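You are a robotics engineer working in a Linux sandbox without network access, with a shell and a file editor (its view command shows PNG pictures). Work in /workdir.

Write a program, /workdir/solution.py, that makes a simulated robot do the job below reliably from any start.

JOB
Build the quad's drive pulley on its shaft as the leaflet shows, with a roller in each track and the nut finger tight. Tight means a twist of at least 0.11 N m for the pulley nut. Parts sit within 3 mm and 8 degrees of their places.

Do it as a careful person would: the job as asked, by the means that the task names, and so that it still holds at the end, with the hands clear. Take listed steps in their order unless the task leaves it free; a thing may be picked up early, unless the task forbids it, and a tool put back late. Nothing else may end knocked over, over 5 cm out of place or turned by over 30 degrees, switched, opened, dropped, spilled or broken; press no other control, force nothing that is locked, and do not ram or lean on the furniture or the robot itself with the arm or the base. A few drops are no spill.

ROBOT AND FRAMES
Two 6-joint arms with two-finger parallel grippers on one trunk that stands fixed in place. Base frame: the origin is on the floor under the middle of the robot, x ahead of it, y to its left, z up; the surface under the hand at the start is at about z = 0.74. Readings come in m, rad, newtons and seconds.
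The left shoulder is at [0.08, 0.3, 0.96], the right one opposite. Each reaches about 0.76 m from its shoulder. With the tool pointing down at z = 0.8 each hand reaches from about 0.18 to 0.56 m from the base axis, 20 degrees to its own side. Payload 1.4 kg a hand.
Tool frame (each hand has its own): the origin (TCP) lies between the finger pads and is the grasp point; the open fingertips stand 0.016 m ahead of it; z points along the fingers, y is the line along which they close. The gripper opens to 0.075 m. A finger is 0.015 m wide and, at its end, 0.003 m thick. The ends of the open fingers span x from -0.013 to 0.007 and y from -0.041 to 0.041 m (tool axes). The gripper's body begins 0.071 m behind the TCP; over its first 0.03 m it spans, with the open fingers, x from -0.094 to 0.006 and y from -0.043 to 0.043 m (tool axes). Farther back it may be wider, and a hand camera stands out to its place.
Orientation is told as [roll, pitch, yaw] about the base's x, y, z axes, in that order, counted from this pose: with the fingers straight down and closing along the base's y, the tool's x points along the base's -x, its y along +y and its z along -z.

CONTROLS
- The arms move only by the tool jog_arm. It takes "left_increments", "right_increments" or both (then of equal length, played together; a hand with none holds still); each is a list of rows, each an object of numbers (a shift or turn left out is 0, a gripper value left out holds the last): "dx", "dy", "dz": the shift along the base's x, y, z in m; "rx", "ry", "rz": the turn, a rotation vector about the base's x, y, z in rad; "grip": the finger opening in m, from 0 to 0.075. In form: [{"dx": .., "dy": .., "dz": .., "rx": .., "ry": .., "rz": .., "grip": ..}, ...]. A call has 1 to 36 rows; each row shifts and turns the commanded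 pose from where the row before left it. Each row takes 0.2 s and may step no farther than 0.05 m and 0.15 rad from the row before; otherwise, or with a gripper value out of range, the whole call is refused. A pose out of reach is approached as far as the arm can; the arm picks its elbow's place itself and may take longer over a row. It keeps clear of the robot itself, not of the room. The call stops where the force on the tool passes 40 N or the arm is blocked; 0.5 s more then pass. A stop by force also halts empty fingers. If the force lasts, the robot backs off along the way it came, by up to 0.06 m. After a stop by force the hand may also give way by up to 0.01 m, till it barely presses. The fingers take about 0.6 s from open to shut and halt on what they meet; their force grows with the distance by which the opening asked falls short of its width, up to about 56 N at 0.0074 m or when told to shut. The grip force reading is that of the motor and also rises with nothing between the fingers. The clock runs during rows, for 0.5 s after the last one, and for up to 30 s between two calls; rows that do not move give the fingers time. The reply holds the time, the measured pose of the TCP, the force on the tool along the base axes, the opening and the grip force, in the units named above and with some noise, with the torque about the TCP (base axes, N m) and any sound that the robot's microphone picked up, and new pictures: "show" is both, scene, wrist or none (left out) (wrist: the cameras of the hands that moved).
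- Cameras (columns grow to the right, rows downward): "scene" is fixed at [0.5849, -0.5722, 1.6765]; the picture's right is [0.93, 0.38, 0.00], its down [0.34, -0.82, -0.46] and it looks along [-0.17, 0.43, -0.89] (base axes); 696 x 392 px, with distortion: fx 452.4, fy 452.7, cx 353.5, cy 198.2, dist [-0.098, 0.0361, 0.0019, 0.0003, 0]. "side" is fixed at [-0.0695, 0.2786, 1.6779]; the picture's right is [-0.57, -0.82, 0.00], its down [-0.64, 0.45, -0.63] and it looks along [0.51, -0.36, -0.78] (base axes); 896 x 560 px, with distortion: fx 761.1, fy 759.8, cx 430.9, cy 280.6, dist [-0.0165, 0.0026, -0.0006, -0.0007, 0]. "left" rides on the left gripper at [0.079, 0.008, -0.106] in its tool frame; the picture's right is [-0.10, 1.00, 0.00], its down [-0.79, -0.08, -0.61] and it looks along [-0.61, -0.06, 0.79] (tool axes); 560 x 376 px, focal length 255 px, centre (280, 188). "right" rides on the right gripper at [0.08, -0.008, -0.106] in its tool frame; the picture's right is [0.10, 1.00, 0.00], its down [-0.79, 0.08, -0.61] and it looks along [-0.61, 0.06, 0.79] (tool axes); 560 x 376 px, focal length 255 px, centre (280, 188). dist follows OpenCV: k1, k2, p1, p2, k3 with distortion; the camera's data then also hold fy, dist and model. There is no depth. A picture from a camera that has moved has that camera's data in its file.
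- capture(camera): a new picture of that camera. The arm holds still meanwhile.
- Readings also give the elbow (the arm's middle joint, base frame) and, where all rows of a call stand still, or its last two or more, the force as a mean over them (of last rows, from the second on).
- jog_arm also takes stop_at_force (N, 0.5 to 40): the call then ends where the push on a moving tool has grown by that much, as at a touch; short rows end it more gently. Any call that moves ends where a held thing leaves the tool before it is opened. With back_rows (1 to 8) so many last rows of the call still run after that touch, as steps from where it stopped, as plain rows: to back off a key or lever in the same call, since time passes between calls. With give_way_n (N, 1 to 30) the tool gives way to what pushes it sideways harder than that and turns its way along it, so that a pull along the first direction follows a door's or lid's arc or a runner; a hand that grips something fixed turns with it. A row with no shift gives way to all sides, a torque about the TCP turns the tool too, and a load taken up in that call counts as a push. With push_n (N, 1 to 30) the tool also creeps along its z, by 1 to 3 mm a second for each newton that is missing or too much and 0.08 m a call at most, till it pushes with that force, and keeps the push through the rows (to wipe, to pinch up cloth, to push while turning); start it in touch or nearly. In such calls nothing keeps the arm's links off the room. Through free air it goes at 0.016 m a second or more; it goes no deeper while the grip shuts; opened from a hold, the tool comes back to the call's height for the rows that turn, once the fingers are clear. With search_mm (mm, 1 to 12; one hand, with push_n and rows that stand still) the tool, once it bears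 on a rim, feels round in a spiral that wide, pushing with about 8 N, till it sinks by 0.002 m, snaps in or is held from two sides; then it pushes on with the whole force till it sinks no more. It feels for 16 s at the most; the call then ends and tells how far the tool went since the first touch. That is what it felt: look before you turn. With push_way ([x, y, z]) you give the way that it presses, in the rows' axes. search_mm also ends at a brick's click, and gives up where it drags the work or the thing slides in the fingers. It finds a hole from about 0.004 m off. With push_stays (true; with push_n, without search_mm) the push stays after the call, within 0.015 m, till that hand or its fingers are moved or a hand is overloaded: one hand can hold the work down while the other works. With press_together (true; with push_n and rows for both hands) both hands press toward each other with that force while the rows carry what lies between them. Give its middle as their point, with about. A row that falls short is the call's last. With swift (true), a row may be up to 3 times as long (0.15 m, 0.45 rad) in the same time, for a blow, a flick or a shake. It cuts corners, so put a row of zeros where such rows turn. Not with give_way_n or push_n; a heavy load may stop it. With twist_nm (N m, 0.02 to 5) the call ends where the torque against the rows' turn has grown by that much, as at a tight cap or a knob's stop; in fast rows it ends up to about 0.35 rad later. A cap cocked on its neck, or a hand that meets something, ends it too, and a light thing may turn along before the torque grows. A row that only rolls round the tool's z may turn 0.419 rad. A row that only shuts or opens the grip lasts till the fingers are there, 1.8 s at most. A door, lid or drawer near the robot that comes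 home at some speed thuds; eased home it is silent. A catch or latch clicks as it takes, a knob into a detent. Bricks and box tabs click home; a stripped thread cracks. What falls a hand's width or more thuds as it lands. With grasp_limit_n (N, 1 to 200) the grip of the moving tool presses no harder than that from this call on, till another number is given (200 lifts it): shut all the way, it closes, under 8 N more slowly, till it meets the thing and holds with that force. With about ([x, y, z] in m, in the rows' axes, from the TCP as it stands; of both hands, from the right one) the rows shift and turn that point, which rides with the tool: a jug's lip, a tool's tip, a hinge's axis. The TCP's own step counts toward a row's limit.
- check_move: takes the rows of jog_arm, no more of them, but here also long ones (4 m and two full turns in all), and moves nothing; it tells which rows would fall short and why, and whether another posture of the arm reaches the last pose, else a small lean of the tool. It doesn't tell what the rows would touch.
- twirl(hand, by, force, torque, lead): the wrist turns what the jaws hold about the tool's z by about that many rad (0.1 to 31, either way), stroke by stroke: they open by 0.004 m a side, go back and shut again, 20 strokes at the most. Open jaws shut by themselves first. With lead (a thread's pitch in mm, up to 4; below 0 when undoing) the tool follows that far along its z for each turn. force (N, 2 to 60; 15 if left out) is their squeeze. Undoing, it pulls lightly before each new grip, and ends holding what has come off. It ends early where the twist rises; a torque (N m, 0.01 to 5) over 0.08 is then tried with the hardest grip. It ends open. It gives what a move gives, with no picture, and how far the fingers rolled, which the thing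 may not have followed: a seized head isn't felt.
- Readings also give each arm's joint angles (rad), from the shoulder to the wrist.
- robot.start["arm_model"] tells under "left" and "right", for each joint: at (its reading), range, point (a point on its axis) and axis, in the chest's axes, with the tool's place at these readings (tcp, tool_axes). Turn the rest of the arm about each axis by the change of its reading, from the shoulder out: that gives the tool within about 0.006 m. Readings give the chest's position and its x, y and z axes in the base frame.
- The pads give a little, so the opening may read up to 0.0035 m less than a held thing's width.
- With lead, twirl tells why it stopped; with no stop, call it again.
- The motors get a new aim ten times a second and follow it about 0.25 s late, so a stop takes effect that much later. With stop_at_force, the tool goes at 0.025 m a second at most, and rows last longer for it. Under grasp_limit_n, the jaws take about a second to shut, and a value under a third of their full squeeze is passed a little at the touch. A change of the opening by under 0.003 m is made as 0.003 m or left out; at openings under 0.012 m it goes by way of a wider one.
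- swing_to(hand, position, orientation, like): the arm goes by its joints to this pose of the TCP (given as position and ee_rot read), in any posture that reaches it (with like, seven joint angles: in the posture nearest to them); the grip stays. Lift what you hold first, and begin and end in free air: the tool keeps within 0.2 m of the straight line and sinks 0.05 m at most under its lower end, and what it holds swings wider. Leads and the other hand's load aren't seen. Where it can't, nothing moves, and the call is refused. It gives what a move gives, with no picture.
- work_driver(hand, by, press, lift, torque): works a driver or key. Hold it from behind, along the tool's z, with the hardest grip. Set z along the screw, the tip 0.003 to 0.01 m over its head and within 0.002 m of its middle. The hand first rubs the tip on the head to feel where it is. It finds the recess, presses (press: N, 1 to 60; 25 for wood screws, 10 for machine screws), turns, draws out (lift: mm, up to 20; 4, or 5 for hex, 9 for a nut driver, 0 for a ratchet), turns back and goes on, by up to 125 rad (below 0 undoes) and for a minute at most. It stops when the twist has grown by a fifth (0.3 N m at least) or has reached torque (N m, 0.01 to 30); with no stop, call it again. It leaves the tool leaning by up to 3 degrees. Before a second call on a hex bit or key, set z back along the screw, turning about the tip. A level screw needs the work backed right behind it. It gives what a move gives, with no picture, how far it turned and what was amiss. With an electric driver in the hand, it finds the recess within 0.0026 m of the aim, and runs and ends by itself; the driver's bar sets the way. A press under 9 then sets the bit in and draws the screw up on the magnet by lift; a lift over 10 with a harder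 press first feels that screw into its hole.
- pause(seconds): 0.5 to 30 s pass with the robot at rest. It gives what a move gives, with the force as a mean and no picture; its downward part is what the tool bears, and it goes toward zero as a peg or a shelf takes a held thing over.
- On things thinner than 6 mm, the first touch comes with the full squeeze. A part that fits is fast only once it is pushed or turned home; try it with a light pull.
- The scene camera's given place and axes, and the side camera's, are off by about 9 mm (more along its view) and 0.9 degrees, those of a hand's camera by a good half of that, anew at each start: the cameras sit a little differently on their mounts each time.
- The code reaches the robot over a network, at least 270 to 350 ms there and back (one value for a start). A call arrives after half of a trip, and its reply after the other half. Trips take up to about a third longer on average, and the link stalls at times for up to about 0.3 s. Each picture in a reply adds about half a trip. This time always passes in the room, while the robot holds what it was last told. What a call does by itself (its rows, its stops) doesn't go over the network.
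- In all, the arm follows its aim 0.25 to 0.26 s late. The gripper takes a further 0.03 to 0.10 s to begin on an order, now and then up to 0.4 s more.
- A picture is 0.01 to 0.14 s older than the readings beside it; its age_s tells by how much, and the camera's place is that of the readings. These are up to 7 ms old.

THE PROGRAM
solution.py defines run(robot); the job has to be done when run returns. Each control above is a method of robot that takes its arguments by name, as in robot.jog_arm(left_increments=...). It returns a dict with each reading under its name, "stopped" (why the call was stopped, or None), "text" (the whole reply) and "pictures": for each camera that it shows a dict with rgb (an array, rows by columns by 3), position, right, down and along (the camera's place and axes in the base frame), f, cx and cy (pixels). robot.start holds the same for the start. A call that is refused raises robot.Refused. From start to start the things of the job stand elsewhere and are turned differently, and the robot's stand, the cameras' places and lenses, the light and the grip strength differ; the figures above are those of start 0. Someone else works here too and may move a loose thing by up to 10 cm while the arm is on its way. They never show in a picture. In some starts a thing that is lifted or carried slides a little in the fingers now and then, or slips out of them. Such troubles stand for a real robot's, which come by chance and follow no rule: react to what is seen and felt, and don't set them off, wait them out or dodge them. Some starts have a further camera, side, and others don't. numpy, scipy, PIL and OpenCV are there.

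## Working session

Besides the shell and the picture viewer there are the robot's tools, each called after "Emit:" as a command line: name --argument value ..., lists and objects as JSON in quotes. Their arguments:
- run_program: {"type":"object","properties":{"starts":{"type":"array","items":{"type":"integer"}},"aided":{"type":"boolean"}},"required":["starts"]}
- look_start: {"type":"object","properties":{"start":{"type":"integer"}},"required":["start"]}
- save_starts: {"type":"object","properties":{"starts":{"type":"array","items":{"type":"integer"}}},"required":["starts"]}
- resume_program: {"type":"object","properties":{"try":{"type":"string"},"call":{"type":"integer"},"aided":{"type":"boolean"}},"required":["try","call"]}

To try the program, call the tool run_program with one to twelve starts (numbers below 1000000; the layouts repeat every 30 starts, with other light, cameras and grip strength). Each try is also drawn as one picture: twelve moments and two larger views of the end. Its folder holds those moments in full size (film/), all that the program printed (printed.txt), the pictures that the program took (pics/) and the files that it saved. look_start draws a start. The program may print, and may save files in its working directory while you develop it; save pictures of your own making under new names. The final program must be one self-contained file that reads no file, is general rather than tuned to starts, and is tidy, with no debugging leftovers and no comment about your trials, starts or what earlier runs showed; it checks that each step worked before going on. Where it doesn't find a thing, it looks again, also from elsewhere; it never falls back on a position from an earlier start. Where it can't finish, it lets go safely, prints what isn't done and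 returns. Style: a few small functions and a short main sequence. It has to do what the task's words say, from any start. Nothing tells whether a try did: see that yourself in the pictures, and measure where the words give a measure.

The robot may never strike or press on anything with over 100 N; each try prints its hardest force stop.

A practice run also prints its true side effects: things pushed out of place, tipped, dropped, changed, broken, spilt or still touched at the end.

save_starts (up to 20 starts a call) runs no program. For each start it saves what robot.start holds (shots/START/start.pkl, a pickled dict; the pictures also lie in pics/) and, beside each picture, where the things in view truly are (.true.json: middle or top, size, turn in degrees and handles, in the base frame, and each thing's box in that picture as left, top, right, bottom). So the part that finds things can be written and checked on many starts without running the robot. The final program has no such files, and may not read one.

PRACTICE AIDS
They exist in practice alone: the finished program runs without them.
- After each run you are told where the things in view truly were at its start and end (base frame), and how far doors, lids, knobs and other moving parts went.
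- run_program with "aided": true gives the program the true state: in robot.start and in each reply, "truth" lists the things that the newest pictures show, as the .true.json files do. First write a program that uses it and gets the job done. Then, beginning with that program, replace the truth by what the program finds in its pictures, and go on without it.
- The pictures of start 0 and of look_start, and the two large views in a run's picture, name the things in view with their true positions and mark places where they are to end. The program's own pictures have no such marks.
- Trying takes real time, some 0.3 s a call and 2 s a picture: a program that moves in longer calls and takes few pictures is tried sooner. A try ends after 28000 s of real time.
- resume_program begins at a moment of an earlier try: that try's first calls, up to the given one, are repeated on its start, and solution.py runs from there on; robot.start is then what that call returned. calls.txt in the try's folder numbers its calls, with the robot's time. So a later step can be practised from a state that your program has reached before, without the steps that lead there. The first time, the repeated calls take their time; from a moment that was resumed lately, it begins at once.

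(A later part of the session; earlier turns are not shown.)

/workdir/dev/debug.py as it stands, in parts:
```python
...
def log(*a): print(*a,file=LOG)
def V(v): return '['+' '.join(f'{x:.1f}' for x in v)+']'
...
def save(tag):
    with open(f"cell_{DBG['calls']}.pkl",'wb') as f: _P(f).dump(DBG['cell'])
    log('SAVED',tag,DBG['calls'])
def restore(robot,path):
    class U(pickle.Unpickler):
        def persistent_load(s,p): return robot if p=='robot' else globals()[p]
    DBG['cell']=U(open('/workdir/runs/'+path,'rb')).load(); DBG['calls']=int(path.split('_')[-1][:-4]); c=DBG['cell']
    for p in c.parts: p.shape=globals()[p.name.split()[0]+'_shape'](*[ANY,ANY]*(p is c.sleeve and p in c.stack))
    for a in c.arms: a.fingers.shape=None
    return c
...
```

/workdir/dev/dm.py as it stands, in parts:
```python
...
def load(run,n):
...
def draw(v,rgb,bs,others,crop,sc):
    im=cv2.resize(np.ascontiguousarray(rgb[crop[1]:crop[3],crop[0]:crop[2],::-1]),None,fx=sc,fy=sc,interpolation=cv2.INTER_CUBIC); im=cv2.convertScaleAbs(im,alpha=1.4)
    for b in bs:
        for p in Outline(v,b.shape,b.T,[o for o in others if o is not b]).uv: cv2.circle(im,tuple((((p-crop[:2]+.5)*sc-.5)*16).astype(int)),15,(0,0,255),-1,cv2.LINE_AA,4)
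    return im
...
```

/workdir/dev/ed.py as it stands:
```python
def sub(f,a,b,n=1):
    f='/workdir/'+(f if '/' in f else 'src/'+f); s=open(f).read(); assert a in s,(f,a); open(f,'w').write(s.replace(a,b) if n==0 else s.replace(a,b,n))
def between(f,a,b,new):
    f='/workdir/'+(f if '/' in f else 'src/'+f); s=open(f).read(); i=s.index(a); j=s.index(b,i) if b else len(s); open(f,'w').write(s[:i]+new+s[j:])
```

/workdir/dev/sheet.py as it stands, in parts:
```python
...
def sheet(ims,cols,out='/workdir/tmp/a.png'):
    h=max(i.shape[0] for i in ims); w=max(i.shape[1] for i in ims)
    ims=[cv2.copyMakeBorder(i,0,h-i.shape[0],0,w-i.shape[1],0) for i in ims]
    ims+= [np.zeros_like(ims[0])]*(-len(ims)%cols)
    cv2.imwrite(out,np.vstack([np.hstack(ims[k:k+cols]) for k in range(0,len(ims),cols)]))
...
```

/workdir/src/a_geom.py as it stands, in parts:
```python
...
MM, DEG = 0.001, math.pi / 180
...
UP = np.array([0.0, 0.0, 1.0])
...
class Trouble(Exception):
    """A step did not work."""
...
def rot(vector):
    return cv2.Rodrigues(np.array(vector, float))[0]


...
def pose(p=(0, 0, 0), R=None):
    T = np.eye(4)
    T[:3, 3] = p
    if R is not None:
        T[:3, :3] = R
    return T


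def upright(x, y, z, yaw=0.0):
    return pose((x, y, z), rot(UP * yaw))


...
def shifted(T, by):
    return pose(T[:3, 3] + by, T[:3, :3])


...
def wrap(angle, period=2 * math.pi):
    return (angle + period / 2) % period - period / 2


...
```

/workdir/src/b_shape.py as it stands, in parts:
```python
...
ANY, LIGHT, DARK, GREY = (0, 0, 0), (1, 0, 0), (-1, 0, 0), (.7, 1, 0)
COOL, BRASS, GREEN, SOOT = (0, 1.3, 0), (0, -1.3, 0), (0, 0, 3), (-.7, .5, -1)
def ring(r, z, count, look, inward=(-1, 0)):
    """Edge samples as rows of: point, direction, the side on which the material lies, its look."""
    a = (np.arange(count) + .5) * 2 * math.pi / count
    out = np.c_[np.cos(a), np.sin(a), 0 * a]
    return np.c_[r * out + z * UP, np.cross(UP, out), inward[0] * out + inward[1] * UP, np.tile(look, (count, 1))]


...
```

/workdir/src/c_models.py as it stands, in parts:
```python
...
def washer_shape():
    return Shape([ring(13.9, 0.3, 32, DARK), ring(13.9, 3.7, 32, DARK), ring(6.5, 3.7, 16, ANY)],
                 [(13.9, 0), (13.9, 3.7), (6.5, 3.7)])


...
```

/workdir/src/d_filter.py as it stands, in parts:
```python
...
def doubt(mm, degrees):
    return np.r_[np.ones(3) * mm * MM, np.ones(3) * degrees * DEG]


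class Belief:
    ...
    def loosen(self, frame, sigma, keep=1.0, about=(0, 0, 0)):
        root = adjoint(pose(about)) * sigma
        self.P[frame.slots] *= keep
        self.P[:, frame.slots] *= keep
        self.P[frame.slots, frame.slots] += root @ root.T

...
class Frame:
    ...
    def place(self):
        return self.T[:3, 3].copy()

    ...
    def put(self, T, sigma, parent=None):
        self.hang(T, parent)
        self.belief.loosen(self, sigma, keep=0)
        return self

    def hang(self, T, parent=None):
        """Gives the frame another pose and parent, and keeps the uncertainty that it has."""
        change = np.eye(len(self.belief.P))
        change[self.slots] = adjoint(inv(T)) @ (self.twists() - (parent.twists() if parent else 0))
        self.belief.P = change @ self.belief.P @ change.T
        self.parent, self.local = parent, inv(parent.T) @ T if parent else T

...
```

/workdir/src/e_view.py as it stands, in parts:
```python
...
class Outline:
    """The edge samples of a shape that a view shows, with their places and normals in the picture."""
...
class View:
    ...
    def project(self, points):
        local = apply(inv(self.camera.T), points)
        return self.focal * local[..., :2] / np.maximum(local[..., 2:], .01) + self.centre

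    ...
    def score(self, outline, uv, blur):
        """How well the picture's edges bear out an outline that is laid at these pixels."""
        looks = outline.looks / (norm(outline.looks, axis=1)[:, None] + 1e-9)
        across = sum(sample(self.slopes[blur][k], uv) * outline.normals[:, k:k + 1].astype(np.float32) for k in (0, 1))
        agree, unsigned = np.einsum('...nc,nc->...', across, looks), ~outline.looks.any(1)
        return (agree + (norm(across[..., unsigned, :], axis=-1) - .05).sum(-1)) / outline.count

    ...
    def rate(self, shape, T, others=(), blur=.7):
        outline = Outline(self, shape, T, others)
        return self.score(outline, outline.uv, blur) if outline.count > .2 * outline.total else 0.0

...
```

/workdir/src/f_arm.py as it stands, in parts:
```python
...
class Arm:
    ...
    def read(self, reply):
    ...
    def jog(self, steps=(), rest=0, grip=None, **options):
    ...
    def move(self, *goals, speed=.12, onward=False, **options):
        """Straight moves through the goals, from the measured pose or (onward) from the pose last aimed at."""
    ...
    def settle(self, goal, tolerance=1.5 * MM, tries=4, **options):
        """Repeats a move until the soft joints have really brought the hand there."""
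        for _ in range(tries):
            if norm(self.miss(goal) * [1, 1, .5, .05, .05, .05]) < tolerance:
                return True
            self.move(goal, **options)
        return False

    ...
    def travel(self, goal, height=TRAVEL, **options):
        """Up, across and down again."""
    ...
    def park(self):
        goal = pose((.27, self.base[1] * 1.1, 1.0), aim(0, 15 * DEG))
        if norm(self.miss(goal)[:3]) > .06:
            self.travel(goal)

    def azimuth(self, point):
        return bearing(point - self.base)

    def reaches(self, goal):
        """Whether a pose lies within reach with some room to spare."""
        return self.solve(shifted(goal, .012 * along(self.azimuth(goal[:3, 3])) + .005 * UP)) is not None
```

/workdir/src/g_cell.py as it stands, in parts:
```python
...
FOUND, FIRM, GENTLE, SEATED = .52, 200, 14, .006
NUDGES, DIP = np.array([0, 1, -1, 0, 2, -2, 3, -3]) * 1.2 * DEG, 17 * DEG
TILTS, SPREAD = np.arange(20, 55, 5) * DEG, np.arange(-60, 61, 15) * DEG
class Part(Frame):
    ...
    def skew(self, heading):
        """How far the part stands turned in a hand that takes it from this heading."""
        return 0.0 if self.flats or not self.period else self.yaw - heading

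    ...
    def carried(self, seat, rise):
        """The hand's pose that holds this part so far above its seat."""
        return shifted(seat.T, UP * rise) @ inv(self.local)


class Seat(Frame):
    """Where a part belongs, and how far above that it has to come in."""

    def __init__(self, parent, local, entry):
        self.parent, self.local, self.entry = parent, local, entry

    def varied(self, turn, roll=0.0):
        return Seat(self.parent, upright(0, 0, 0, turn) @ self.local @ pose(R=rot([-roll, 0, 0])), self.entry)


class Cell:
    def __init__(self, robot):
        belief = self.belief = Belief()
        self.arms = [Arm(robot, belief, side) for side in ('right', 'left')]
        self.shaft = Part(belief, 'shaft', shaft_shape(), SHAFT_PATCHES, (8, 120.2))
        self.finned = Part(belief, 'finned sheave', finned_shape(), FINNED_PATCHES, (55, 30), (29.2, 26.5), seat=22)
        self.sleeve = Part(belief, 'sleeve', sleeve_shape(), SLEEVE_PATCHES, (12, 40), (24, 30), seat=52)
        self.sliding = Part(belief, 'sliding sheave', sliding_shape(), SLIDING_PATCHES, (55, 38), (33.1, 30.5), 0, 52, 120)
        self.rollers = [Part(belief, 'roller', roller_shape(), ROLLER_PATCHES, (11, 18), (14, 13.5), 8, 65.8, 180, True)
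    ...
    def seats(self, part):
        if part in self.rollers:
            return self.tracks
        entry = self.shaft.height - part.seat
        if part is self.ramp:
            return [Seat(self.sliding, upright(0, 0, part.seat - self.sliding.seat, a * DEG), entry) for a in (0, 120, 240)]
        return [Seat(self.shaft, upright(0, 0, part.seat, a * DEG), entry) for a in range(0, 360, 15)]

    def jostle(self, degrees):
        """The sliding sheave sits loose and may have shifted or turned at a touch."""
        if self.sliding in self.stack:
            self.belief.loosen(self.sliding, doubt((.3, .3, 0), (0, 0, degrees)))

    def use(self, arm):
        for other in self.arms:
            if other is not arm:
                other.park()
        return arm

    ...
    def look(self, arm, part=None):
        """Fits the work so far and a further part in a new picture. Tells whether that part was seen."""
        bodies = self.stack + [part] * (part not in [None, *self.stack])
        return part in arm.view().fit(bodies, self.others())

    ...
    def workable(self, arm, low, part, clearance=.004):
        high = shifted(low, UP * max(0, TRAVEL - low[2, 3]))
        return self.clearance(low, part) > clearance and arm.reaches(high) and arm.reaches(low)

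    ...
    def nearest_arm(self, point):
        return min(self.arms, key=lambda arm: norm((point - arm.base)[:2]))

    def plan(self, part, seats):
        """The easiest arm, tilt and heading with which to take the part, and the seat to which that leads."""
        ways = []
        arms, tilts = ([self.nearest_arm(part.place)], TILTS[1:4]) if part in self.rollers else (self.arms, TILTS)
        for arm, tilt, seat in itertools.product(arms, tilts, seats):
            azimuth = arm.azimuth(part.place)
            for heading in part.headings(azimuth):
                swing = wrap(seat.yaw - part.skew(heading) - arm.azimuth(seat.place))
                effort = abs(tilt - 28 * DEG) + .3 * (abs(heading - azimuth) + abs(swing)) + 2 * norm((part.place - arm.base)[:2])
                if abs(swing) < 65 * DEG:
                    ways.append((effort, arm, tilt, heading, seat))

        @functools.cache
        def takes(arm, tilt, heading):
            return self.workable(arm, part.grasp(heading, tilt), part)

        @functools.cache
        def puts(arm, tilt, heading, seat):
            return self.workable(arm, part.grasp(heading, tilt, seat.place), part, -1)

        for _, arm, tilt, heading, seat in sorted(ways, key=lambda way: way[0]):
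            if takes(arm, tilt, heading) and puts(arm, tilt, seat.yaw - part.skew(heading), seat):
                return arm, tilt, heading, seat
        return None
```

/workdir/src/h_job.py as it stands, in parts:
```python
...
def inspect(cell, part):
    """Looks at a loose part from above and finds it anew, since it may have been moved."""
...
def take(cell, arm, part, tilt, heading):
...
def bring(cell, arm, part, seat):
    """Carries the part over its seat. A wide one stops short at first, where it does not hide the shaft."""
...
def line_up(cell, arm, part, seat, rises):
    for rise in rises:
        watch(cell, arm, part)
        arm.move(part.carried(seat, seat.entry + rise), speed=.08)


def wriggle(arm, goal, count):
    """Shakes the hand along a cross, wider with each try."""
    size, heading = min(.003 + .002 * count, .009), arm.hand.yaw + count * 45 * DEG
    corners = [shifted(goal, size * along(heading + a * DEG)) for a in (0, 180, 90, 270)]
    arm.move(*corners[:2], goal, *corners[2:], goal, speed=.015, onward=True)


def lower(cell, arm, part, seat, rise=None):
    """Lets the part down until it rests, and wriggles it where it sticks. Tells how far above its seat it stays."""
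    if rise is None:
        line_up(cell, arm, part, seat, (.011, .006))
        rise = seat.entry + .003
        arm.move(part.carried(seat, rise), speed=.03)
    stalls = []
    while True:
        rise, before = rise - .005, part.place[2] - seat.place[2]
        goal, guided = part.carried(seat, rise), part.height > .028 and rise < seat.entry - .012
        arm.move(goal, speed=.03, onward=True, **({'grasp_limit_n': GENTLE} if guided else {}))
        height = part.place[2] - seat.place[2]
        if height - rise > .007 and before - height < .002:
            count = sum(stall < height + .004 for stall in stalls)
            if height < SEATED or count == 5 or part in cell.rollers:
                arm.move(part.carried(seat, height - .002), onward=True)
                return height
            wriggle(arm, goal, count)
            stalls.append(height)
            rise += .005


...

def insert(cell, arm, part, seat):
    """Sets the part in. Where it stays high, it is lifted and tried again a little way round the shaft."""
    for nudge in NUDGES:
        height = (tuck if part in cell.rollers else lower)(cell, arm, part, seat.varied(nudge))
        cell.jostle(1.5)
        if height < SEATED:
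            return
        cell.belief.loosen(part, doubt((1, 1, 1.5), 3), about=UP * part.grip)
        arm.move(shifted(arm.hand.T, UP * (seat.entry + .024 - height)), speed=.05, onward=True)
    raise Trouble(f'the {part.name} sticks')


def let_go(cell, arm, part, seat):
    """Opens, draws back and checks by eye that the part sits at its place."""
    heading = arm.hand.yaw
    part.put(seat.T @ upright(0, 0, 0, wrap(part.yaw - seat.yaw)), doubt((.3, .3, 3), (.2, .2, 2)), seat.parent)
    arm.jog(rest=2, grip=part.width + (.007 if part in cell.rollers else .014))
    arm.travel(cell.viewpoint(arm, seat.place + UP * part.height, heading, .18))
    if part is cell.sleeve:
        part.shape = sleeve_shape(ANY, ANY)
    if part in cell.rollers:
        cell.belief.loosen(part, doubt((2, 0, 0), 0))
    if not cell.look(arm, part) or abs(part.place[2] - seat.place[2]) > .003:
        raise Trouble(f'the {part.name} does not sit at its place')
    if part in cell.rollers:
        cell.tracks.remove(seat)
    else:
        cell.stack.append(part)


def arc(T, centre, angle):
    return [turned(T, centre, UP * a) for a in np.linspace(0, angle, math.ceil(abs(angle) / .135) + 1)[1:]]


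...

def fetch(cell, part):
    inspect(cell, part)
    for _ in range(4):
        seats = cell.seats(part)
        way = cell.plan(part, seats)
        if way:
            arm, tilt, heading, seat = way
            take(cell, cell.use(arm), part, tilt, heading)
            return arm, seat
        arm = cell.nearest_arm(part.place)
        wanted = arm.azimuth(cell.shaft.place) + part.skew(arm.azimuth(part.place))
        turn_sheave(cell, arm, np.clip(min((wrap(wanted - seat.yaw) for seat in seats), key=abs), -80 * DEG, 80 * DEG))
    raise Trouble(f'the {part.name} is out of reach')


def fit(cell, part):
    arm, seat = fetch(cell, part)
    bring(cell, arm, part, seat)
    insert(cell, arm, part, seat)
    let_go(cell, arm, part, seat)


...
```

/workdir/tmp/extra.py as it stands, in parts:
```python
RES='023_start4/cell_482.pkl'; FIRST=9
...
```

```bash
cd /workdir && dev/lc 026 'PLAN' 27,200 | sed -E 's/ g[0-9.]+\/[0-9]+//; s/d\[0 0 -5.0\] //' | awk '!/lower L/ || NR%1==0' | cut -c1-150 | grep -v 'line_up d' | sed -n '1,12p;22,75p'; ls runs/026_start4/v* | tail -1
```

```text
510 r lower L[0 0.9 3.7] Fz-1 ramp[0 0.7 114.4] 0.1 
511 r lower L[0.2 0.8 2.8] Fz-1 ramp[0.1 0.6 108.6] 0.1 
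512 r lower L[0.6 0.9 4.7] Fz1 ramp[0.5 0.7 105.5] 0.1 
513 r lower L[0.5 0.9 9.0] Fz2 ramp[0.3 0.9 104.7] 0.5 
514 r lower/wriggle d[0 0 0] L[0.3 1.0 9.3] Fz2 ramp[0.2 1.2 105.0] 0.7 
515 r lower d[0 0 0] L[0.3 0.9 9.1] Fz2 ramp[0.2 1.1 104.8] 0.7 
516 r lower/wriggle d[0 0 0] L[0.4 0.8 9.2] Fz2 ramp[0.3 1.0 104.9] 0.7 
517 r lower d[0 0 0] L[0.3 0.8 9.0] Fz2 ramp[0.2 1.0 104.7] 0.7 
518 r lower/wriggle d[0 0 0] L[-0.1 -0.3 -5.5] Fz-2 ramp[-0.5 -0.8 90.1] 0.8 
519 r lower d[0 0 0] L[-0.1 -0.4 -5.7] Fz-1 ramp[-0.5 -0.9 89.9] 0.8 
520 r lower L[0.4 0.1 -2.1] Fz-0 ramp[0.2 -0.3 88.5] 0.5 
521 r lower L[0.4 0.1 2.5] Fz1 ramp[0.1 -0.3 88.1] 0.5 
531 r lower d[0 0 6.2] L[-0.2 -0.3 2.7] Fz-1 ramp[-0.7 -0.1 79.6] 1.0 
532 r let_go d[0 0 0] L[2.0 1.0 4.0] Fz-0 
533 r let_go/travel d[0.1 0.1 47.7] L[1.6 0.7 -1.9] Fz-2 
534 r let_go/travel d[-4.8 -28.4 20.1] L[0.7 0.7 7.2] Fz-3 
  v10 c535 let_go: sli 0.55 y-47.5 err[-2.6 3.3 1.2] t0 y162.0 | ram 0.26 [-0.2 -0.3 78.4] l0.2 y72.4 err[-2.6 3.3 0.8] t0 y41.0
SAVED washer 535
536 r inspect/travel d[-52.5 -270.9 -27.2]rz-70 L[1.2 2.5 -3.0] Fz1 
537 r inspect/travel d[-0.7 -2.3 -14.4] L[-1.0 -0.8 3.3] Fz2 
  v11 c538 inspect: sha 0.19[495.6 103.7] | sli 0.22 | ram 0.26 | was 0.46 [469.2 -196.4 757.2] l0.0 err[1.2 0.6 1.2] t0
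PLAN washer [469.2 -196.4 757.2] right [35.0 14.2 45.8]
539 r take/travel d[0 0 11.9] L[-1.3 -0.5 -6.0] Fz-1 
540 r take/travel d[23.4 7.3 5.5] L[1.5 -1.5 3.4] Fz1 
541 r take/travel d[-1.8 1.5 -89.4] L[0.3 0.2 2.9] Fz2 
  v12 c542 take: was 0.44 [468.4 -195.8 759.3] l0.1 err[0.4 1.2 3.3] t0
543 r take/travel d[-1.7 1.3 -30.4] L[-1.8 0.9 -1.7] Fz1 
  v13 c544 take: sha 0.15[495.6 103.7] | was 0.46 [469.6 -195.8 757.4] l0.0 err[1.6 1.2 1.4] t0
545 r take/travel d[2.9 -0.9 -11.3] L[1.4 0.7 1.6] Fz3 
  v14 c546 take: was 0.41 [469.5 -196.0 757.5] l0.1 err[1.5 1.0 1.5] t0
547 r take/settle d[-1.3 -1.9 -4.9] L[0.5 0.1 0.1] Fz1 
548 r take d[0 0 0] L[0.7 0 -0.4] Fz-0 
549 r take d[0 0 29.8] L[-3.8 -1.0 -5.6] Fz-3 wash[-29.9 -301.0 41.8] 0.6 
  v15 c550 take/watch: sha 0.17[495.5 103.7] | was 0.48 [-30.1 -301.1 41.9] l0.5 err[0.5 0.5 1.7] t1
551 r bring/travel d[0.2 0.1 106.9] L[1.4 0.4 -0.3] Fz-2 wash[-28.6 -300.7 148.6] 0.3 
552 r bring/travel d[33.5 295.4 1.4]rz31 L[1.7 -1.8 5.8] Fz1 wash[1.8 -1.8 154.7] 0.3 
  v16 c553 line_up/watch: sli 0.60 | ram 0.26 | was 0.40 [2.7 -1.8 152.7] l0.4 err[-2.8 2.8 1.5] t0
  v17 c555 line_up/watch: sli 0.56 | ram 0.25 | was 0.37 [0.7 -0.8 147.6] l0.4 err[-2.8 1.9 1.5] t1
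  v18 c557 line_up/watch: sli 0.55 | ram 0.25 | was 0.38 [-0.9 0.7 140.5] l0.1 err[-3.4 2.3 1.3] t1
  v19 c559 line_up/watch: sli 0.51 | ram 0.23 | was 0.39 [-1.0 0.6 130.3] l0.0 err[-3.5 2.3 1.1] t1
561 r lower d[-0.3 0.3 -4.4] L[-0.3 0.6 1.0] Fz1 wash[-0.3 0.6 125.3] 0.1 
562 r lower L[-0.5 0.7 1.0] Fz3 wash[-0.5 0.6 120.3] 0.1 
563 r lower L[0 -0.3 5.6] Fz2 wash[0.1 -0.4 119.9] 0.2 
564 r lower L[0.1 0.4 9.2] Fz3 wash[0.2 0.3 118.6] 0.4 
565 r lower/wriggle d[0 0 0] L[0.6 -0.1 9.0] Fz3 wash[0.7 -0.2 118.4] 0.5 
566 r lower d[0 0 0] L[0.5 0 8.9] Fz3 wash[0.6 -0.1 118.3] 0.5 
567 r lower/wriggle d[0 0 0] L[0.2 0.6 9.2] Fz3 wash[0.3 0.5 118.5] 0.2 
568 r lower d[0 0 0] L[0.5 0.1 8.7] Fz3 wash[0.6 0 118.1] 0.3 
569 r lower/wriggle d[0 0 0] L[-0.2 0.5 8.5] Fz4 wash[-0.2 0.5 117.8] 0.3 
570 r lower d[0 0 0] L[-0.2 0.5 8.3] Fz4 wash[-0.2 0.5 117.6] 0.3 
571 r lower/wriggle d[0 0 0] L[0.9 -1.3 -1.8] Fz2 wash[0.9 -1.6 107.5] 0.6 
572 r lower d[0 0 0] L[0.1 -0.4 -1.9] Fz0 wash[0.1 -0.7 107.5] 0.6 
573 r lower L[0.7 -1.3 2.4] Fz3 wash[0.8 -1.5 106.8] 0.4 
574 r lower L[0.4 0 4.4] Fz4 wash[0.5 -0.2 103.8] 0.4 
575 r lower L[0.5 0.2 8.9] Fz5 wash[0.6 0 103.2] 0.4 
576 r lower d[0 0 6.9] L[-0.3 0.7 2.2] Fz1 wash[-0.2 0.5 103.5] 0.4 
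577 r let_go d[0 0 0] L[0.9 0.9 1.3] Fz0 
578 r let_go/travel d[0.1 0.1 45.6] L[-0.2 -2.1 -11.2] Fz-2 
579 r let_go/travel d[-33.2 -31.1 67.1] L[1.0 2.3 2.9] Fz4 
  v20 c580 let_go: sha 0.00[495.5 103.7] | sli 0.50 | ram 0.18 | was 0.34 [0 -0.2 93.4] l0.0 err[-3.5 2.5 -9.8] t0
TROUBLE the washer does not sit at its place let_go
<run_path>.Trouble: the washer does not sit at its place

runs/026_start4/v020.jpg
```

```bash
cd /workdir && dev/vs '026*' "(200,50,370,220)" 3 1.2 14 19 20
```

```text
(no output)
```

View /workdir/tmp/a.png

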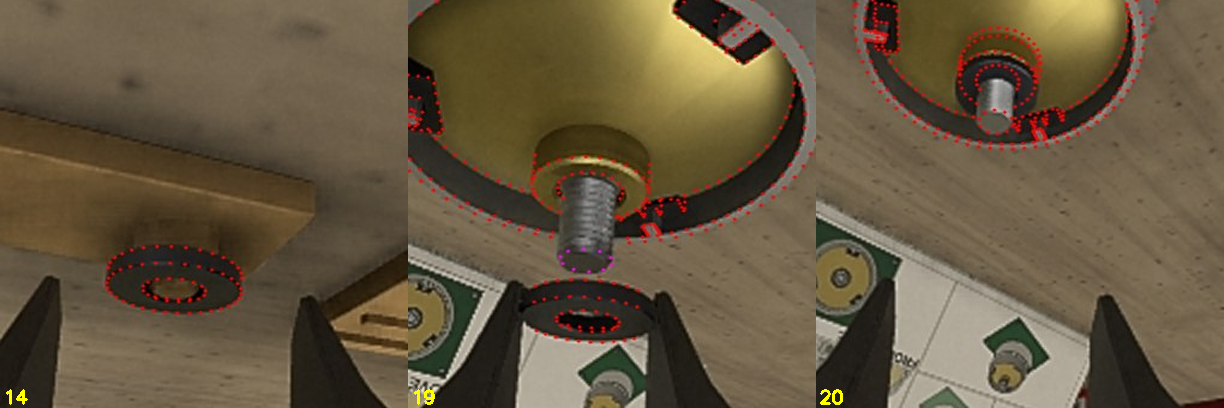

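```bash
cd /workdir && PYTHONPATH=dev python - <<'E'
from ed import *
sub('h_job.py','doubt((.3, .3, 3), (.2, .2, 2)), seat.parent)','doubt((.3, .3, 1.5), (.2, .2, 2)), seat.parent)')
sub('h_job.py','abs(part.place[2] - seat.place[2]) > .003','part.place[2] - seat.place[2] > .004')
E
cat > tmp/nut1.py <<'E'
def _r(robot):
    cell=restore(robot,RES); fit(cell,cell.washer); save('nut0'); nut=cell.nut
    inspect(cell,nut)
    arm=cell.arms[0]; az=arm.azimuth(cell.shaft.place)
    seats=[s for s in cell.seats(nut) if abs(wrap(s.yaw-az-40*DEG))<8*DEG]
    arm,tilt,heading,seat=cell.plan(nut,seats); take(cell,arm,nut,tilt,heading); bring(cell,arm,nut,seat)
    cell.rollers.append(nut); h=lower(cell,arm,nut,seat); cell.rollers.pop(); DBG['cell'].seat=seat; save('nut1')
    def st(tag):
        r=arm.jog(rest=1,show='wrist'); log('ST',tag,V((nut.place-cell.shaft.place)*1000),f'{arm.hand.yaw/DEG:.0f}',[(t['centre'],t['tilt'],t['yaw']) for t in r['truth'] if 'nut' in t['name']])
    st('touch')
    arm.move(nut.carried(seat,h-.005),onward=True); st('press')
    for k in range(1,5):
        arm.move(nut.carried(seat.varied(-k*20*DEG+10*DEG),h-.005),nut.carried(seat.varied(-k*20*DEG),h-.005),onward=True); st(k)
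    arm.move(nut.carried(seat.varied(-80*DEG),h-.001),onward=True); arm.jog(rest=2,grip=.03); st('open')
E
dev/rs 026 washer 10 1 tmp/nut1.py
```

```text
1151 solution.py
026_start4 535
535 771.4 s jog_arm
```

Emit:
resume_program --try "026_start4" --call 535 --aided true

```text
start 4: the program ran to its end; ended at 883 s after 82 calls; force stops 0; side effects: none; picture: runs/027_start4/film.png
truly, at the start (base frame, m): finned sheave middle [0.341, 0.144, 0.755], turned 167.0 degrees; pulley sleeve middle [0.581, 0.346, 0.76], turned 115.0 degrees; sliding sheave middle [0.614, 0.235, 0.759], turned -114.0 degrees; roller weight middle [0.455, -0.031, 0.757], turned 0.0 degrees; roller weight middle [0.455, -0.075, 0.757], turned 0.0 degrees; roller weight middle [0.455, -0.119, 0.757], turned 0.0 degrees; roller weight middle [0.499, -0.031, 0.757], turned 0.0 degrees; roller weight middle [0.499, -0.075, 0.757], turned 0.0 degrees; roller weight middle [0.499, -0.119, 0.757], turned 0.0 degrees; ramp plate middle [0.642, -0.013, 0.752], turned -32.0 degrees; pulley washer middle [0.468, -0.197, 0.758], turned -90.0 degrees; pulley nut middle [0.468, -0.253, 0.761], turned -90.0 degrees
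truly, at the end (base frame, m): finned sheave middle [0.498, 0.1, 0.777], turned 167.0 degrees; pulley sleeve middle [0.498, 0.1, 0.812], turned 120.0 degrees; sliding sheave middle [0.498, 0.1, 0.811], turned 162.0 degrees; roller weight middle [0.503, 0.074, 0.815], turned 102.0 degrees; roller weight middle [0.478, 0.082, 0.815], turned -139.0 degrees; roller weight middle [0.493, 0.125, 0.815], turned -78.0 degrees; roller weight middle [0.522, 0.092, 0.815], turned -19.0 degrees; roller weight middle [0.518, 0.117, 0.815], turned -138.0 degrees; roller weight middle [0.473, 0.108, 0.815], turned 162.0 degrees; ramp plate middle [0.498, 0.1, 0.83], turned 41.0 degrees; pulley washer middle [0.499, 0.101, 0.845], turned -57.0 degrees; pulley nut middle [0.498, 0.1, 0.862], turned -94.0 degrees; pulley leaflet middle [0.837, 0.322, 0.873], turned -87.0 degrees
```

```bash
cd /workdir && dev/lc 027 'SAVED nut0' 1,70 | grep -v 'travel\|line_up d' | cut -c1-170; grep -h ' v.* c.*nut' runs/027_start4/log.txt | awk '{print $1}' | tr '\n' ' '
```

```text
SAVED nut0 573
  v11 c576 inspect: sha 0.19[495.6 103.9] | nut 0.38 [469.9 -251.1 757.8] l0.0 y59.2 err[1.9 1.9 1.8] t0 y-90.0
PLAN nut [469.9 -251.1 757.8] right [40.0 -0.8 75.8]
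  v12 c580 take: nut 0.28 [470.3 -251.5 756.7] l0.1 y-0.6 err[2.3 1.5 0.7] t0 y-90.0
  v13 c582 take: nut 0.20 [470.5 -251.7 756.5] l0.1 y-0.5 err[2.5 1.3 0.5] t0 y-90.0
  v14 c584 take: nut 0.22 [470.7 -251.7 756.3] l0.1 y-0.5 err[2.7 1.3 0.3] t0 y-90.0
585 r take/settle d[-0.2 -0.5 -4.0] L[-0.2 0 -0.7] Fz-1 g36.0/0 
586 r take d[0 0 0] L[-0.7 -0.1 -1.0] Fz0 g18.5/15 
587 r take d[0 0 29.8] L[-2.5 -0.3 -4.4] Fz-0 g18.5/15 nut[-27.5 -356.2 41.9] 0.4 
  v15 c588 take/watch: nut 0.27 [-27.6 -356.2 42.4] l0.3 y-0.4 err[3.0 0.6 0.2] t0 y-90.0
  v16 c591 line_up/watch: sli 0.59 | ram 0.25 | was 0.37 | nut 0.34 [3.7 -3.5 152.3] l0.0 y75.4 err[-2.8 2.3 1.1] t1 y-15.0
  v17 c593 line_up/watch: sli 0.59 | ram 0.24 | was 0.40 | nut 0.34 [0.2 0.1 146.0] l0.0 y75.9 err[-2.2 1.9 0.8] t0 y-14.0
  v18 c595 line_up/watch: sli 0.55 | ram 0.24 | was 0.39 [0.1 -0.2 95.7] l0.1 err[-3.4 2.6 -7.5] t0
  v19 c597 line_up/watch: sli 0.52 | ram 0.24 | was 0.39 [0.1 -0.2 95.6] l0.1 err[-3.4 2.7 -7.6] t0
599 r lower d[-0.6 -0.9 -5.1] L[0.1 -0.2 -1.7] Fz1 g18.5/15 nut[0.1 -0.2 122.7] 0.1 
600 r lower d[0 0 -5.0] L[-0.1 -1.2 -0.1] Fz3 g18.5/15 nut[0 -1.4 119.2] 0.2 
601 r lower d[0 0 -5.0] L[-0.2 -1.1 4.2] Fz5 g18.5/16 nut[-0.1 -1.3 118.5] 0.2 
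602 r lower d[0 0 -5.0] L[-0.4 -0.9 9.0] Fz5 g18.5/14 nut[-0.4 -1.0 118.3] 0.2 
603 r lower d[0 0 7.0] L[-0.1 -0.8 2.8] Fz3 g18.5/15 nut[-0.1 -0.9 119.1] 0.2 
SAVED nut1 603
ST touch [-0.2 -0.9 118.8] 76 [([0.498, 0.1, 0.863], 0, -15.0)]
605 r _r d[0 0 -3.0] L[-0.3 -0.7 5.4] Fz4 g18.5/15 nut[-0.3 -0.8 118.7] 0.2 
ST press [-0.3 -0.8 118.8] 76 [([0.498, 0.1, 0.863], 0, -15.0)]
607 r _r d[-1.6 1.6 -0.9]rz-20 L[-0.7 -0.9 5.6] Fz4 g18.5/15 nut[-0.7 -0.8 119.1] 0.5 
ST 1 [-0.8 -0.7 118.8] 57 [([0.498, 0.1, 0.863], 0, -34.0)]
609 r _r d[-0.7 2.1 -0.9]rz-20 L[-0.6 -0.6 5.7] Fz4 Tz0.13 g18.5/15 nut[-0.4 -0.5 119.2] 0.7 
ST 2 [-0.8 -0.5 118.8] 36 [([0.498, 0.1, 0.863], 0, -54.0)]
611 r _r d[0.1 2.3 -0.8]rz-20 L[-1.2 -0.8 5.3] Fz2 g18.5/15 nut[-0.9 -0.7 118.8] 0.7 
ST 3 [-0.9 -0.6 118.8] 17 [([0.498, 0.1, 0.863], 0, -74.0)]
613 r _r d[0.9 2.3 -0.6]rz-20 L[-1.2 -1.0 4.9] Fz0 g18.5/16 nut[-0.9 -1.0 118.4] 0.5 
ST 4 [-0.9 -1.0 118.6] -3 [([0.498, 0.1, 0.862], 0, -94.0)]
615 r _r d[0 0 3.9] L[-1.1 -1.0 1.3] Fz0 g18.5/15 nut[-0.9 -1.1 118.7] 0.5 
616 r _r d[0 0 0] L[-1.8 -0.6 0.6] Fz-1 g30.4/0 nut[-1.6 -0.7 118.0] 0.2 
ST open [-1.6 -0.6 118.2] -4 [([0.498, 0.1, 0.862], 0, -94.0)]
SAVED end 617
v11 v12 v13 v14 v15 v16 v17 
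```

```bash
cd /workdir && cat > tmp/t.py <<'E'
import sys; sys.argv=['x']; __name__='m'
exec(open('/workdir/dev/dm.py').read())
d,rgb,v,B,bodies=load('027',10); b=[b for b in bodies if b.name=='washer'][0]; sh=bodies[0]; oth=[o for o in bodies if o is not b]
for z in range(94,107):
    T=sh.T@upright(0,0,z/1000); o=Outline(v,b.shape,T,oth); o2=Outline(v,b.shape,sh.T@upright(0,0,.102),oth)
    print(z,o.count,o.total,round(v.rate(b.shape,T,oth),2), round(v.score(o2,v.project(o2.points+UP*(z/1000-.102)),.7),2))
E
python tmp/t.py; grep 'v10 ' runs/027_start4/log.txt
```

```text
94 35 64 0.36 0.28
95 35 64 0.38 0.28
96 39 64 0.32 0.26
97 40 64 0.24 0.19
98 44 64 0.16 0.13
99 53 64 0.1 0.1
100 53 64 0.12 0.12
101 53 64 0.18 0.18
102 53 64 0.2 0.2
103 53 64 0.18 0.18
104 53 64 0.23 0.23
105 53 64 0.28 0.28
106 53 64 0.2 0.2
  v10 c573 _r/let_go: sha 0.00[495.6 103.8] | sli 0.51 | ram 0.20 | was 0.34 [-0.0 -0.3 96.3] l0.1 err[-3.5 2.5 -6.9] t0
```

```bash
cd /workdir && cat >> tmp/t.py <<'E'
ims=[]
for n,crop in ((10,(255,60,325,125)),(16,(245,55,335,140)),(17,(245,60,335,145))):
  d,rgb,v,B,bodies=load('027',n); b=[b for b in bodies if b.name=='washer'][0]; b.hang(bodies[0].T@upright(0,0,.1038)); ims.append(cv2.resize(draw(v,rgb,[b],bodies,crop,6),(430,400)))
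sheet.sheet(ims,3)
E
python tmp/t.py >/dev/null
```

```text
(no output)
```

View /workdir/tmp/a.png

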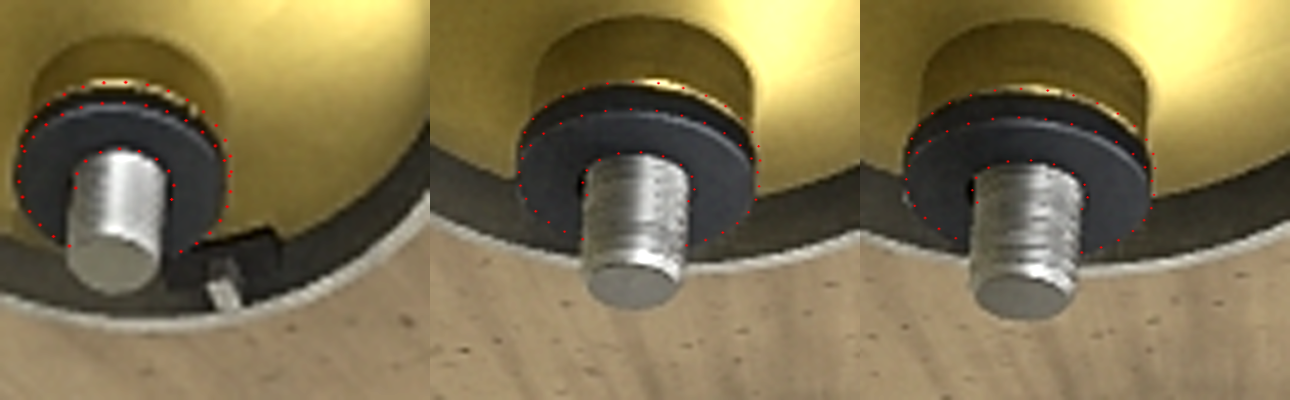

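```bash
cd /workdir && PYTHONPATH=dev python - <<'E'
from ed import *
sub('c_models.py','ring(13.9, 0.3, 32, DARK), ring(13.9, 3.7, 32, DARK)','ring(13.9, 0.3, 32, SOOT), ring(13.9, 3.7, 32, ANY)')
sub('h_job.py','doubt((.3, .3, 1.5), (.2, .2, 2)), seat.parent)','doubt((.4, .4, .9), (.2, .2, 2)), seat.parent)')
sub('g_cell.py','''    """Where a part belongs, and how far above that it has to come in."""

    def __init__(self, parent, local, entry):
        self.parent, self.local, self.entry = parent, local, entry
''','''    """Where a part belongs, how far above that it has to come in, and how far it is turned there."""

    def __init__(self, parent, local, entry, sweep=0.0):
        self.parent, self.local, self.entry, self.sweep = parent, local, entry, sweep
''')
sub('g_cell.py','''        return [Seat(self.shaft, upright(0, 0, part.seat, a * DEG), entry) for a in range(0, 360, 15)]''','''        sweep = -60 * DEG * (part is self.nut)
        return [Seat(self.shaft, upright(0, 0, part.seat, a * DEG), entry, sweep) for a in range(0, 360, 15)]''')
sub('g_cell.py','swing = wrap(seat.yaw - part.skew(heading) - arm.azimuth(seat.place))','swing = wrap(seat.yaw + seat.sweep / 2 - part.skew(heading) - arm.azimuth(seat.place))')
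sub('g_cell.py','''            return self.workable(arm, part.grasp(heading, tilt, seat.place), part, -1)''','''            return all(self.workable(arm, part.grasp(heading + turn, tilt, seat.place), part, -1) for turn in {0, seat.sweep})''')
sub('h_job.py','if height < SEATED or count == 5 or part in cell.rollers:','if height < SEATED or count == 5 or part.flats:')
sub('h_job.py','''def insert(''','''def catch_thread(cell, arm, nut, seat):
    """Sets the nut on the shaft's end, turns it a little, and tries it with a light pull."""
    height = lower(cell, arm, nut, seat)
    wriggle(arm, nut.carried(seat, height - .004), 0)
    arm.move(*arc(nut.carried(seat, height - .006), seat.place, seat.sweep), onward=True)
    seat, height = seat.varied(seat.sweep), nut.place[2] - seat.place[2]
    arm.move(nut.carried(seat, height + .012), speed=.03, onward=True)
    if nut.place[2] - seat.place[2] > height + .003:
        return seat.entry
    arm.move(nut.carried(seat, height), onward=True)
    return 0.0


def insert(''')
sub('h_job.py','''        height = (tuck if part in cell.rollers else lower)(cell, arm, part, seat.varied(nudge))''','''        method = tuck if part in cell.rollers else catch_thread if part is cell.nut else lower
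        height = method(cell, arm, part, seat.varied(nudge))''')
sub('g_cell.py','pose(R=rot([-roll, 0, 0])), self.entry)','pose(R=rot([-roll, 0, 0])), self.entry, self.sweep)')
sub('h_job.py','''    part.put(seat.T @ upright(0, 0, 0, wrap(part.yaw - seat.yaw)), doubt''','''    rise = part.place[2] - seat.place[2] if part is cell.nut else 0
    part.put(seat.T @ upright(0, 0, rise, wrap(part.yaw - seat.yaw)), doubt''')
sub('h_job.py','part.place[2] - seat.place[2] > .004','part.place[2] - seat.place[2] > rise + .004')
sub('h_job.py','''def fetch(''','''def stroke(cell, arm, tilt, start, end):
    """Takes the nut by two flats and turns it clockwise. Tells how far it went and whether it came to a stop."""
    nut = cell.nut
    heading = start + wrap(nut.yaw - start + 20 * DEG, nut.period) - 20 * DEG
    arm.move(*arc(shifted(arm.hand.T, .002 * UP), nut.place, heading - arm.hand.yaw), speed=.2)
    cell.look(arm, nut)
    grasp = nut.grasp(heading, tilt, nut.place + .001 * UP)
    arm.settle(grasp, 1 * MM)
    arm.jog(rest=3, grip=0, grasp_limit_n=25)
    if abs(arm.gap - nut.width + .001) > .0035:
        raise Trouble('the fingers missed the nut')
    heading = arm.hand.yaw
    reply = arm.move(*arc(arm.hand.T, nut.place, end - heading), speed=.1, twist_nm=TIGHT)
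    angle = wrap(heading - arm.hand.yaw)
    arm.jog(rest=2, grip=.033)
    nut.hang(upright(*nut.place - UP * LEAD * angle / (2 * math.pi), heading - angle), cell.shaft)
    cell.belief.loosen(nut, doubt((0, 0, .2), (0, 0, 3)))
    return angle, bool(reply['stopped'])


def tighten(cell):
    """Runs the nut down the thread until it lies on the washer and resists the twist."""
    nut, arm = cell.nut, cell.use(cell.nearest_arm(cell.shaft.place))
    azimuth = arm.azimuth(nut.place)
    for half, tilt in itertools.product((60 * DEG, 30 * DEG), TILTS[1:5]):
        if all(arm.reaches(nut.grasp(azimuth + a, tilt)) for a in (-half - 5 * DEG, 0, half + 10 * DEG)):
            break
    arm.travel(shifted(nut.grasp(azimuth, tilt), .025 * UP), grip=.033)
    cell.look(arm, nut)
    arm.move(nut.grasp(azimuth, tilt))
    for _ in range(120):
        angle, stopped = stroke(cell, arm, tilt, azimuth + half - 30 * DEG, azimuth - half)
        if stopped and angle < 15 * DEG and nut.place[2] - cell.shaft.place[2] < nut.seat + .003:
            return
    raise Trouble('the nut is not tight')


def fetch(''')
sub('h_job.py','wrap(nut.yaw - start + 20 * DEG, nut.period) - 20 * DEG','wrap(nut.yaw - start - 10 * DEG, nut.period) + 10 * DEG')
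sub('g_cell.py','NUDGES, DIP =','LEAD, TIGHT = 1.5 * MM, .22\nNUDGES, DIP =')
E
python tmp/t.py | tr '\n' ';'; python dev/dm.py 026 "(200,50,370,220)" 3 1 washer 12 13 14 15 17 19
cat > tmp/nut1.py <<'E'
def _r(robot):
    cell=restore(robot,RES); cell.washer.hang(cell.shaft.T@upright(0,0,.1038),cell.shaft); fit(cell,cell.nut); save('nut2'); tighten(cell); cell.arms[0].park()
E
dev/rs 027 nut0 10 1 tmp/nut1.py
```

```text
94 35 64 0.27 0.22;95 35 64 0.25 0.2;96 39 64 0.21 0.18;97 40 64 0.17 0.14;98 44 64 0.16 0.13;99 53 64 0.16 0.16;100 53 64 0.2 0.2;101 53 64 0.25 0.25;102 53 64 0.3 0.3;103 53 64 0.36 0.36;104 53 64 0.44 0.44;105 53 64 0.42 0.41;106 53 64 0.33 0.33;12 _r/take 0.51 -> 0.53 True fwd/left/up [ 0.1  0.  -0.2] deg [ 0.2 -0.3 -0.1]
13 _r/take 0.45 -> 0.49 True fwd/left/up [-0.  -0.  -0.1] deg [ 0.1 -0.5 -0.2]
14 _r/take 0.43 -> 0.44 True fwd/left/up [-0.1 -0.1 -0. ] deg [ 0.  -0.4 -0.1]
15 take/watch 0.41 -> 0.41 True fwd/left/up [0. 0. 0.] deg [ 0.1 -0.5 -0.1]
17 line_up/watch 0.34 -> 0.35 True fwd/left/up [ 0.1  0.1 -0. ] deg [-0.  -0.1  0. ]
19 line_up/watch 0.40 -> 0.40 True fwd/left/up [ 0.1  0.1 -0. ] deg [-0.1 -0.1  0.1]
1193 solution.py
027_start4 573
573 822.1 s jog_arm
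```

Emit:
resume_program --try "027_start4" --call 573 --aided true

```text
start 4: the program ran to its end; ended at 1017 s after 121 calls; force stops 0; side effects: cv nut is still touched; picture: runs/028_start4/film.png
truly, at the start (base frame, m): finned sheave middle [0.341, 0.144, 0.755], turned 167.0 degrees; pulley sleeve middle [0.581, 0.346, 0.76], turned 115.0 degrees; sliding sheave middle [0.614, 0.235, 0.759], turned -114.0 degrees; roller weight middle [0.455, -0.031, 0.757], turned 0.0 degrees; roller weight middle [0.455, -0.075, 0.757], turned 0.0 degrees; roller weight middle [0.455, -0.119, 0.757], turned 0.0 degrees; roller weight middle [0.499, -0.031, 0.757], turned 0.0 degrees; roller weight middle [0.499, -0.075, 0.757], turned 0.0 degrees; roller weight middle [0.499, -0.119, 0.757], turned 0.0 degrees; ramp plate middle [0.642, -0.013, 0.752], turned -32.0 degrees; pulley washer middle [0.468, -0.197, 0.758], turned -90.0 degrees; pulley nut middle [0.468, -0.253, 0.761], turned -90.0 degrees
truly, at the end (base frame, m): finned sheave middle [0.498, 0.1, 0.777], turned 167.0 degrees; sliding sheave middle [0.498, 0.1, 0.811], turned 162.0 degrees; ramp plate middle [0.498, 0.1, 0.83], turned 41.0 degrees; pulley washer middle [0.499, 0.101, 0.845], turned -57.0 degrees; pulley nut middle [0.503, 0.097, 0.891], turned -79.0 degrees; pulley leaflet middle [0.837, 0.322, 0.873], turned -87.0 degrees
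<run_path>.Trouble: the nut sticks
```

```bash
cd /workdir && dev/lc 028 'PLAN' 1,45 | grep -v 'travel\|line_up d\|take' | sed 's/sli [0-9.]* | ram [0-9.]* | was [0-9.]* |//' | cut -c1-140
```

```text
PLAN nut [469.7 -251.1 758.0] right [40.0 -0.7 75.8]
  v6 c591 line_up/watch:  nut 0.34 [4.4 -2.5 152.2] l0.2 y75.2 err[-3.1 2.3 1.0] t0 y-16.0
  v7 c593 line_up/watch:  nut 0.29 [-0.4 -1.8 141.9] l0.4 y75.9 err[-2.9 2.0 0.7] t1 y-15.0
  v8 c595 line_up/watch:  nut 0.30 [-1.4 -0.4 142.3] l0.2 y76.1 err[-2.8 1.5 1.1] t1 y-15.0
  v9 c597 line_up/watch:  nut 0.29 [0.1 0.8 133.8] l0.3 y75.9 err[-3.4 1.6 1.6] t1 y-15.0
599 r catch_thread/lower d[-0.2 -0.7 -3.5] L[-0.5 0.4 -0.5] Fz-0 g18.5/15 nut[-0.5 0.3 123.8] 0.1 
600 r catch_thread/lower d[0 0 -5.0] L[0.5 0.9 3.5] Fz2 g18.5/15 nut[0.5 0.9 122.8] 0.3 
601 r catch_thread/lower d[0 0 -5.0] L[1.6 3.1 6.2] Fz2 g18.5/16 nut[1.8 3.3 120.6] 1.0 
602 r catch_thread/lower d[0 0 -5.0] L[2.8 3.9 11.0] Fz1 g18.5/15 nut[3.1 4.2 120.5] 1.7 
603 r catch_thread/lower d[0 0 9.2] L[0.7 1.5 3.2] Fz-1 g18.5/15 nut[0.8 1.6 121.8] 0.8 
604 r catch_thread/wriggle d[0 0 -2.0] L[1.8 2.3 4.6] Fz2 g18.5/15 nut[1.9 2.5 121.2] 1.0 
605 r catch_thread d[-1.9 5.9 -4.4]rz-60 L[2.7 1.4 7.1] Fz1 g18.5/15 nut[3.0 1.9 122.1] 1.6 
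606 r catch_thread d[0 -0.1 19.2] L[0.3 -0.2 -2.2] Fz-1 g18.5/14 nut[0.4 -0.2 131.9] 0.3 
607 r insert d[0.3 -0.2 21.8] L[-0.7 0.4 -4.3] Fz1 g18.5/15 nut[-0.3 0.2 151.6] 0.3 
  v10 c608 line_up/watch:  nut 0.30 [0 -0.5 149.7] l0.6 y16.3 err[-4.5 2.3 1.5] t1 y-75.0
  v11 c610 line_up/watch:  nut 0.31 [-1.4 3.6 140.3] l0.7 y76.9 err[-2.9 1.4 1.1] t1 y-14.0
612 r catch_thread/lower d[0.5 -0.3 -2.8] L[-1.0 -1.1 -2.7] Fz-1 g18.5/15 nut[-1.1 -1.3 121.6] 0.4 
613 r catch_thread/lower d[0 0 -5.0] L[0.7 1.4 2.6] Fz2 g18.5/15 nut[0.8 1.4 121.9] 0.4 
614 r catch_thread/lower d[0 0 -5.0] L[3.2 2.7 6.9] Fz4 g18.5/15 nut[3.3 2.9 121.3] 1.2 
615 r catch_thread/lower d[0 0 -5.0] L[3.7 3.4 11.4] Fz3 g18.5/15 nut[3.9 3.7 120.9] 1.7 
616 r catch_thread/lower d[0 0 9.6] L[2.0 2.3 2.5] Fz-1 g18.5/15 nut[2.1 2.6 121.5] 1.1 
617 r catch_thread/wriggle d[0 0 -2.0] L[2.0 2.4 4.8] Fz2 g18.5/15 nut[2.1 2.6 121.8] 1.0 
618 r catch_thread d[-3.8 5.0 -4.4]rz-60 L[4.0 0.2 6.0] Fz0 g18.5/15 nut[4.0 -0.3 121.3] 1.3 
619 r catch_thread d[0.3 0.8 18.2] L[1.5 -2.1 -1.8] Fz-1 g18.5/15 nut[1.6 -2.2 131.5] 0.3 
620 r insert d[1.6 -2.0 22.1] L[-0.4 -2.3 -7.5] Fz-2 g18.5/15 nut[1.2 -4.6 148.1] 0.7 
```

```bash
cd /workdir && PYTHONPATH=dev python - <<'E'
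from ed import *
between('g_cell.py','    def varied(','class Cell','''    def varied(self, turn=0.0, ahead=0.0, dip=(0, 0, 0)):
        local = upright(0, 0, 0, turn * DEG) @ self.local @ pose((ahead * MM, 0, 0), rot(np.multiply(dip, -DEG)))
        return Seat(self.parent, local, self.entry, self.sweep)


''')
sub('g_cell.py','NUDGES, DIP = np.array([0, 1, -1, 0, 2, -2, 3, -3]) * 1.2 * DEG, 17 * DEG','NUDGES = 0, 1.2, -1.2, 0, 2.4, -2.4, 3.6, -3.6')
between('h_job.py','def lower(','def let_go(','''def lower(cell, arm, part, seat, rise=None, shakes=5):
    """Lets the part down until it rests, and wriggles it where it sticks. Tells how far above its seat it stays."""
    if rise is None:
        line_up(cell, arm, part, seat, (.011, .006))
        rise = seat.entry + .003
        arm.move(part.carried(seat, rise), speed=.03)
    stalls = []
    while True:
        rise, before = rise - .005, part.place[2] - seat.place[2]
        goal, guided = part.carried(seat, rise), part.height > .028 and rise < seat.entry - .012
        arm.move(goal, speed=.03, onward=True, **({'grasp_limit_n': GENTLE} if guided else {}))
        height = part.place[2] - seat.place[2]
        if height - rise > .007 and before - height < .002:
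            count = sum(stall < height + .004 for stall in stalls)
            if height < SEATED or count == shakes:
                arm.move(part.carried(seat, height - .002), onward=True)
                return height
            wriggle(arm, goal, count)
            stalls.append(height)
            rise += .005


def tuck(cell, arm, part, seat):
    """Dips one side of a small part in first, moves that side against what it meets, and levels the part."""
    if part in cell.rollers:
        path = seat.varied(4, 0, (17, 0, 0)), seat.varied(-7, 0, (17, 0, 0)), seat.varied(-7), seat.varied(-5)
    else:
        path = seat.varied(0, -2.5, (0, 13, 0)), seat.varied(0, 2, (0, 13, 0)), seat.varied(0, 1), seat
    height = lower(cell, arm, part, path[0], shakes=0)
    arm.move(part.carried(path[1], height - .004), part.carried(path[2], height - .006), speed=.025, onward=True)
    return lower(cell, arm, part, path[3], height - .004, shakes=5 * (part is cell.washer))


def catch_thread(cell, arm, nut, seat):
    """Sets the nut on the shaft's end, turns it a little, and tries it with a light pull."""
    height = tuck(cell, arm, nut, seat)
    arm.move(*arc(nut.carried(seat, height - .005), seat.place, seat.sweep * DEG), onward=True)
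    seat, height = seat.varied(seat.sweep), nut.place[2] - seat.place[2]
    arm.move(nut.carried(seat, height + .012), speed=.03, onward=True)
    if nut.place[2] - seat.place[2] > height + .003:
        return seat.entry
    arm.move(nut.carried(seat, height), onward=True)
    return 0.0


def insert(cell, arm, part, seat):
    """Sets the part in. Where it stays high, it is lifted and tried again a little way round the shaft."""
    method = catch_thread if part is cell.nut else tuck if part.height < .02 else lower
    for nudge in NUDGES:
        height = method(cell, arm, part, seat.varied(nudge))
        cell.jostle(4 if part in cell.rollers else 1.5)
        if height < SEATED:
            return
        cell.belief.loosen(part, doubt((1, 1, 1.5), 3), about=UP * part.grip)
        arm.move(shifted(arm.hand.T, UP * (seat.entry + .024 - height)), speed=.05, onward=True)
    raise Trouble(f'the {part.name} sticks')


''')
sub('g_cell.py','sweep = -60 * DEG * (part is self.nut)','sweep = -60 * (part is self.nut)')
sub('g_cell.py','seat.yaw + seat.sweep / 2','seat.yaw + seat.sweep * DEG / 2')
sub('g_cell.py','for turn in {0, seat.sweep})','for turn in {0, seat.sweep * DEG})')
E
dev/rs 027 nut0 10 1 tmp/nut1.py
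```

```text
1195 solution.py
027_start4 573
573 822.1 s jog_arm
```

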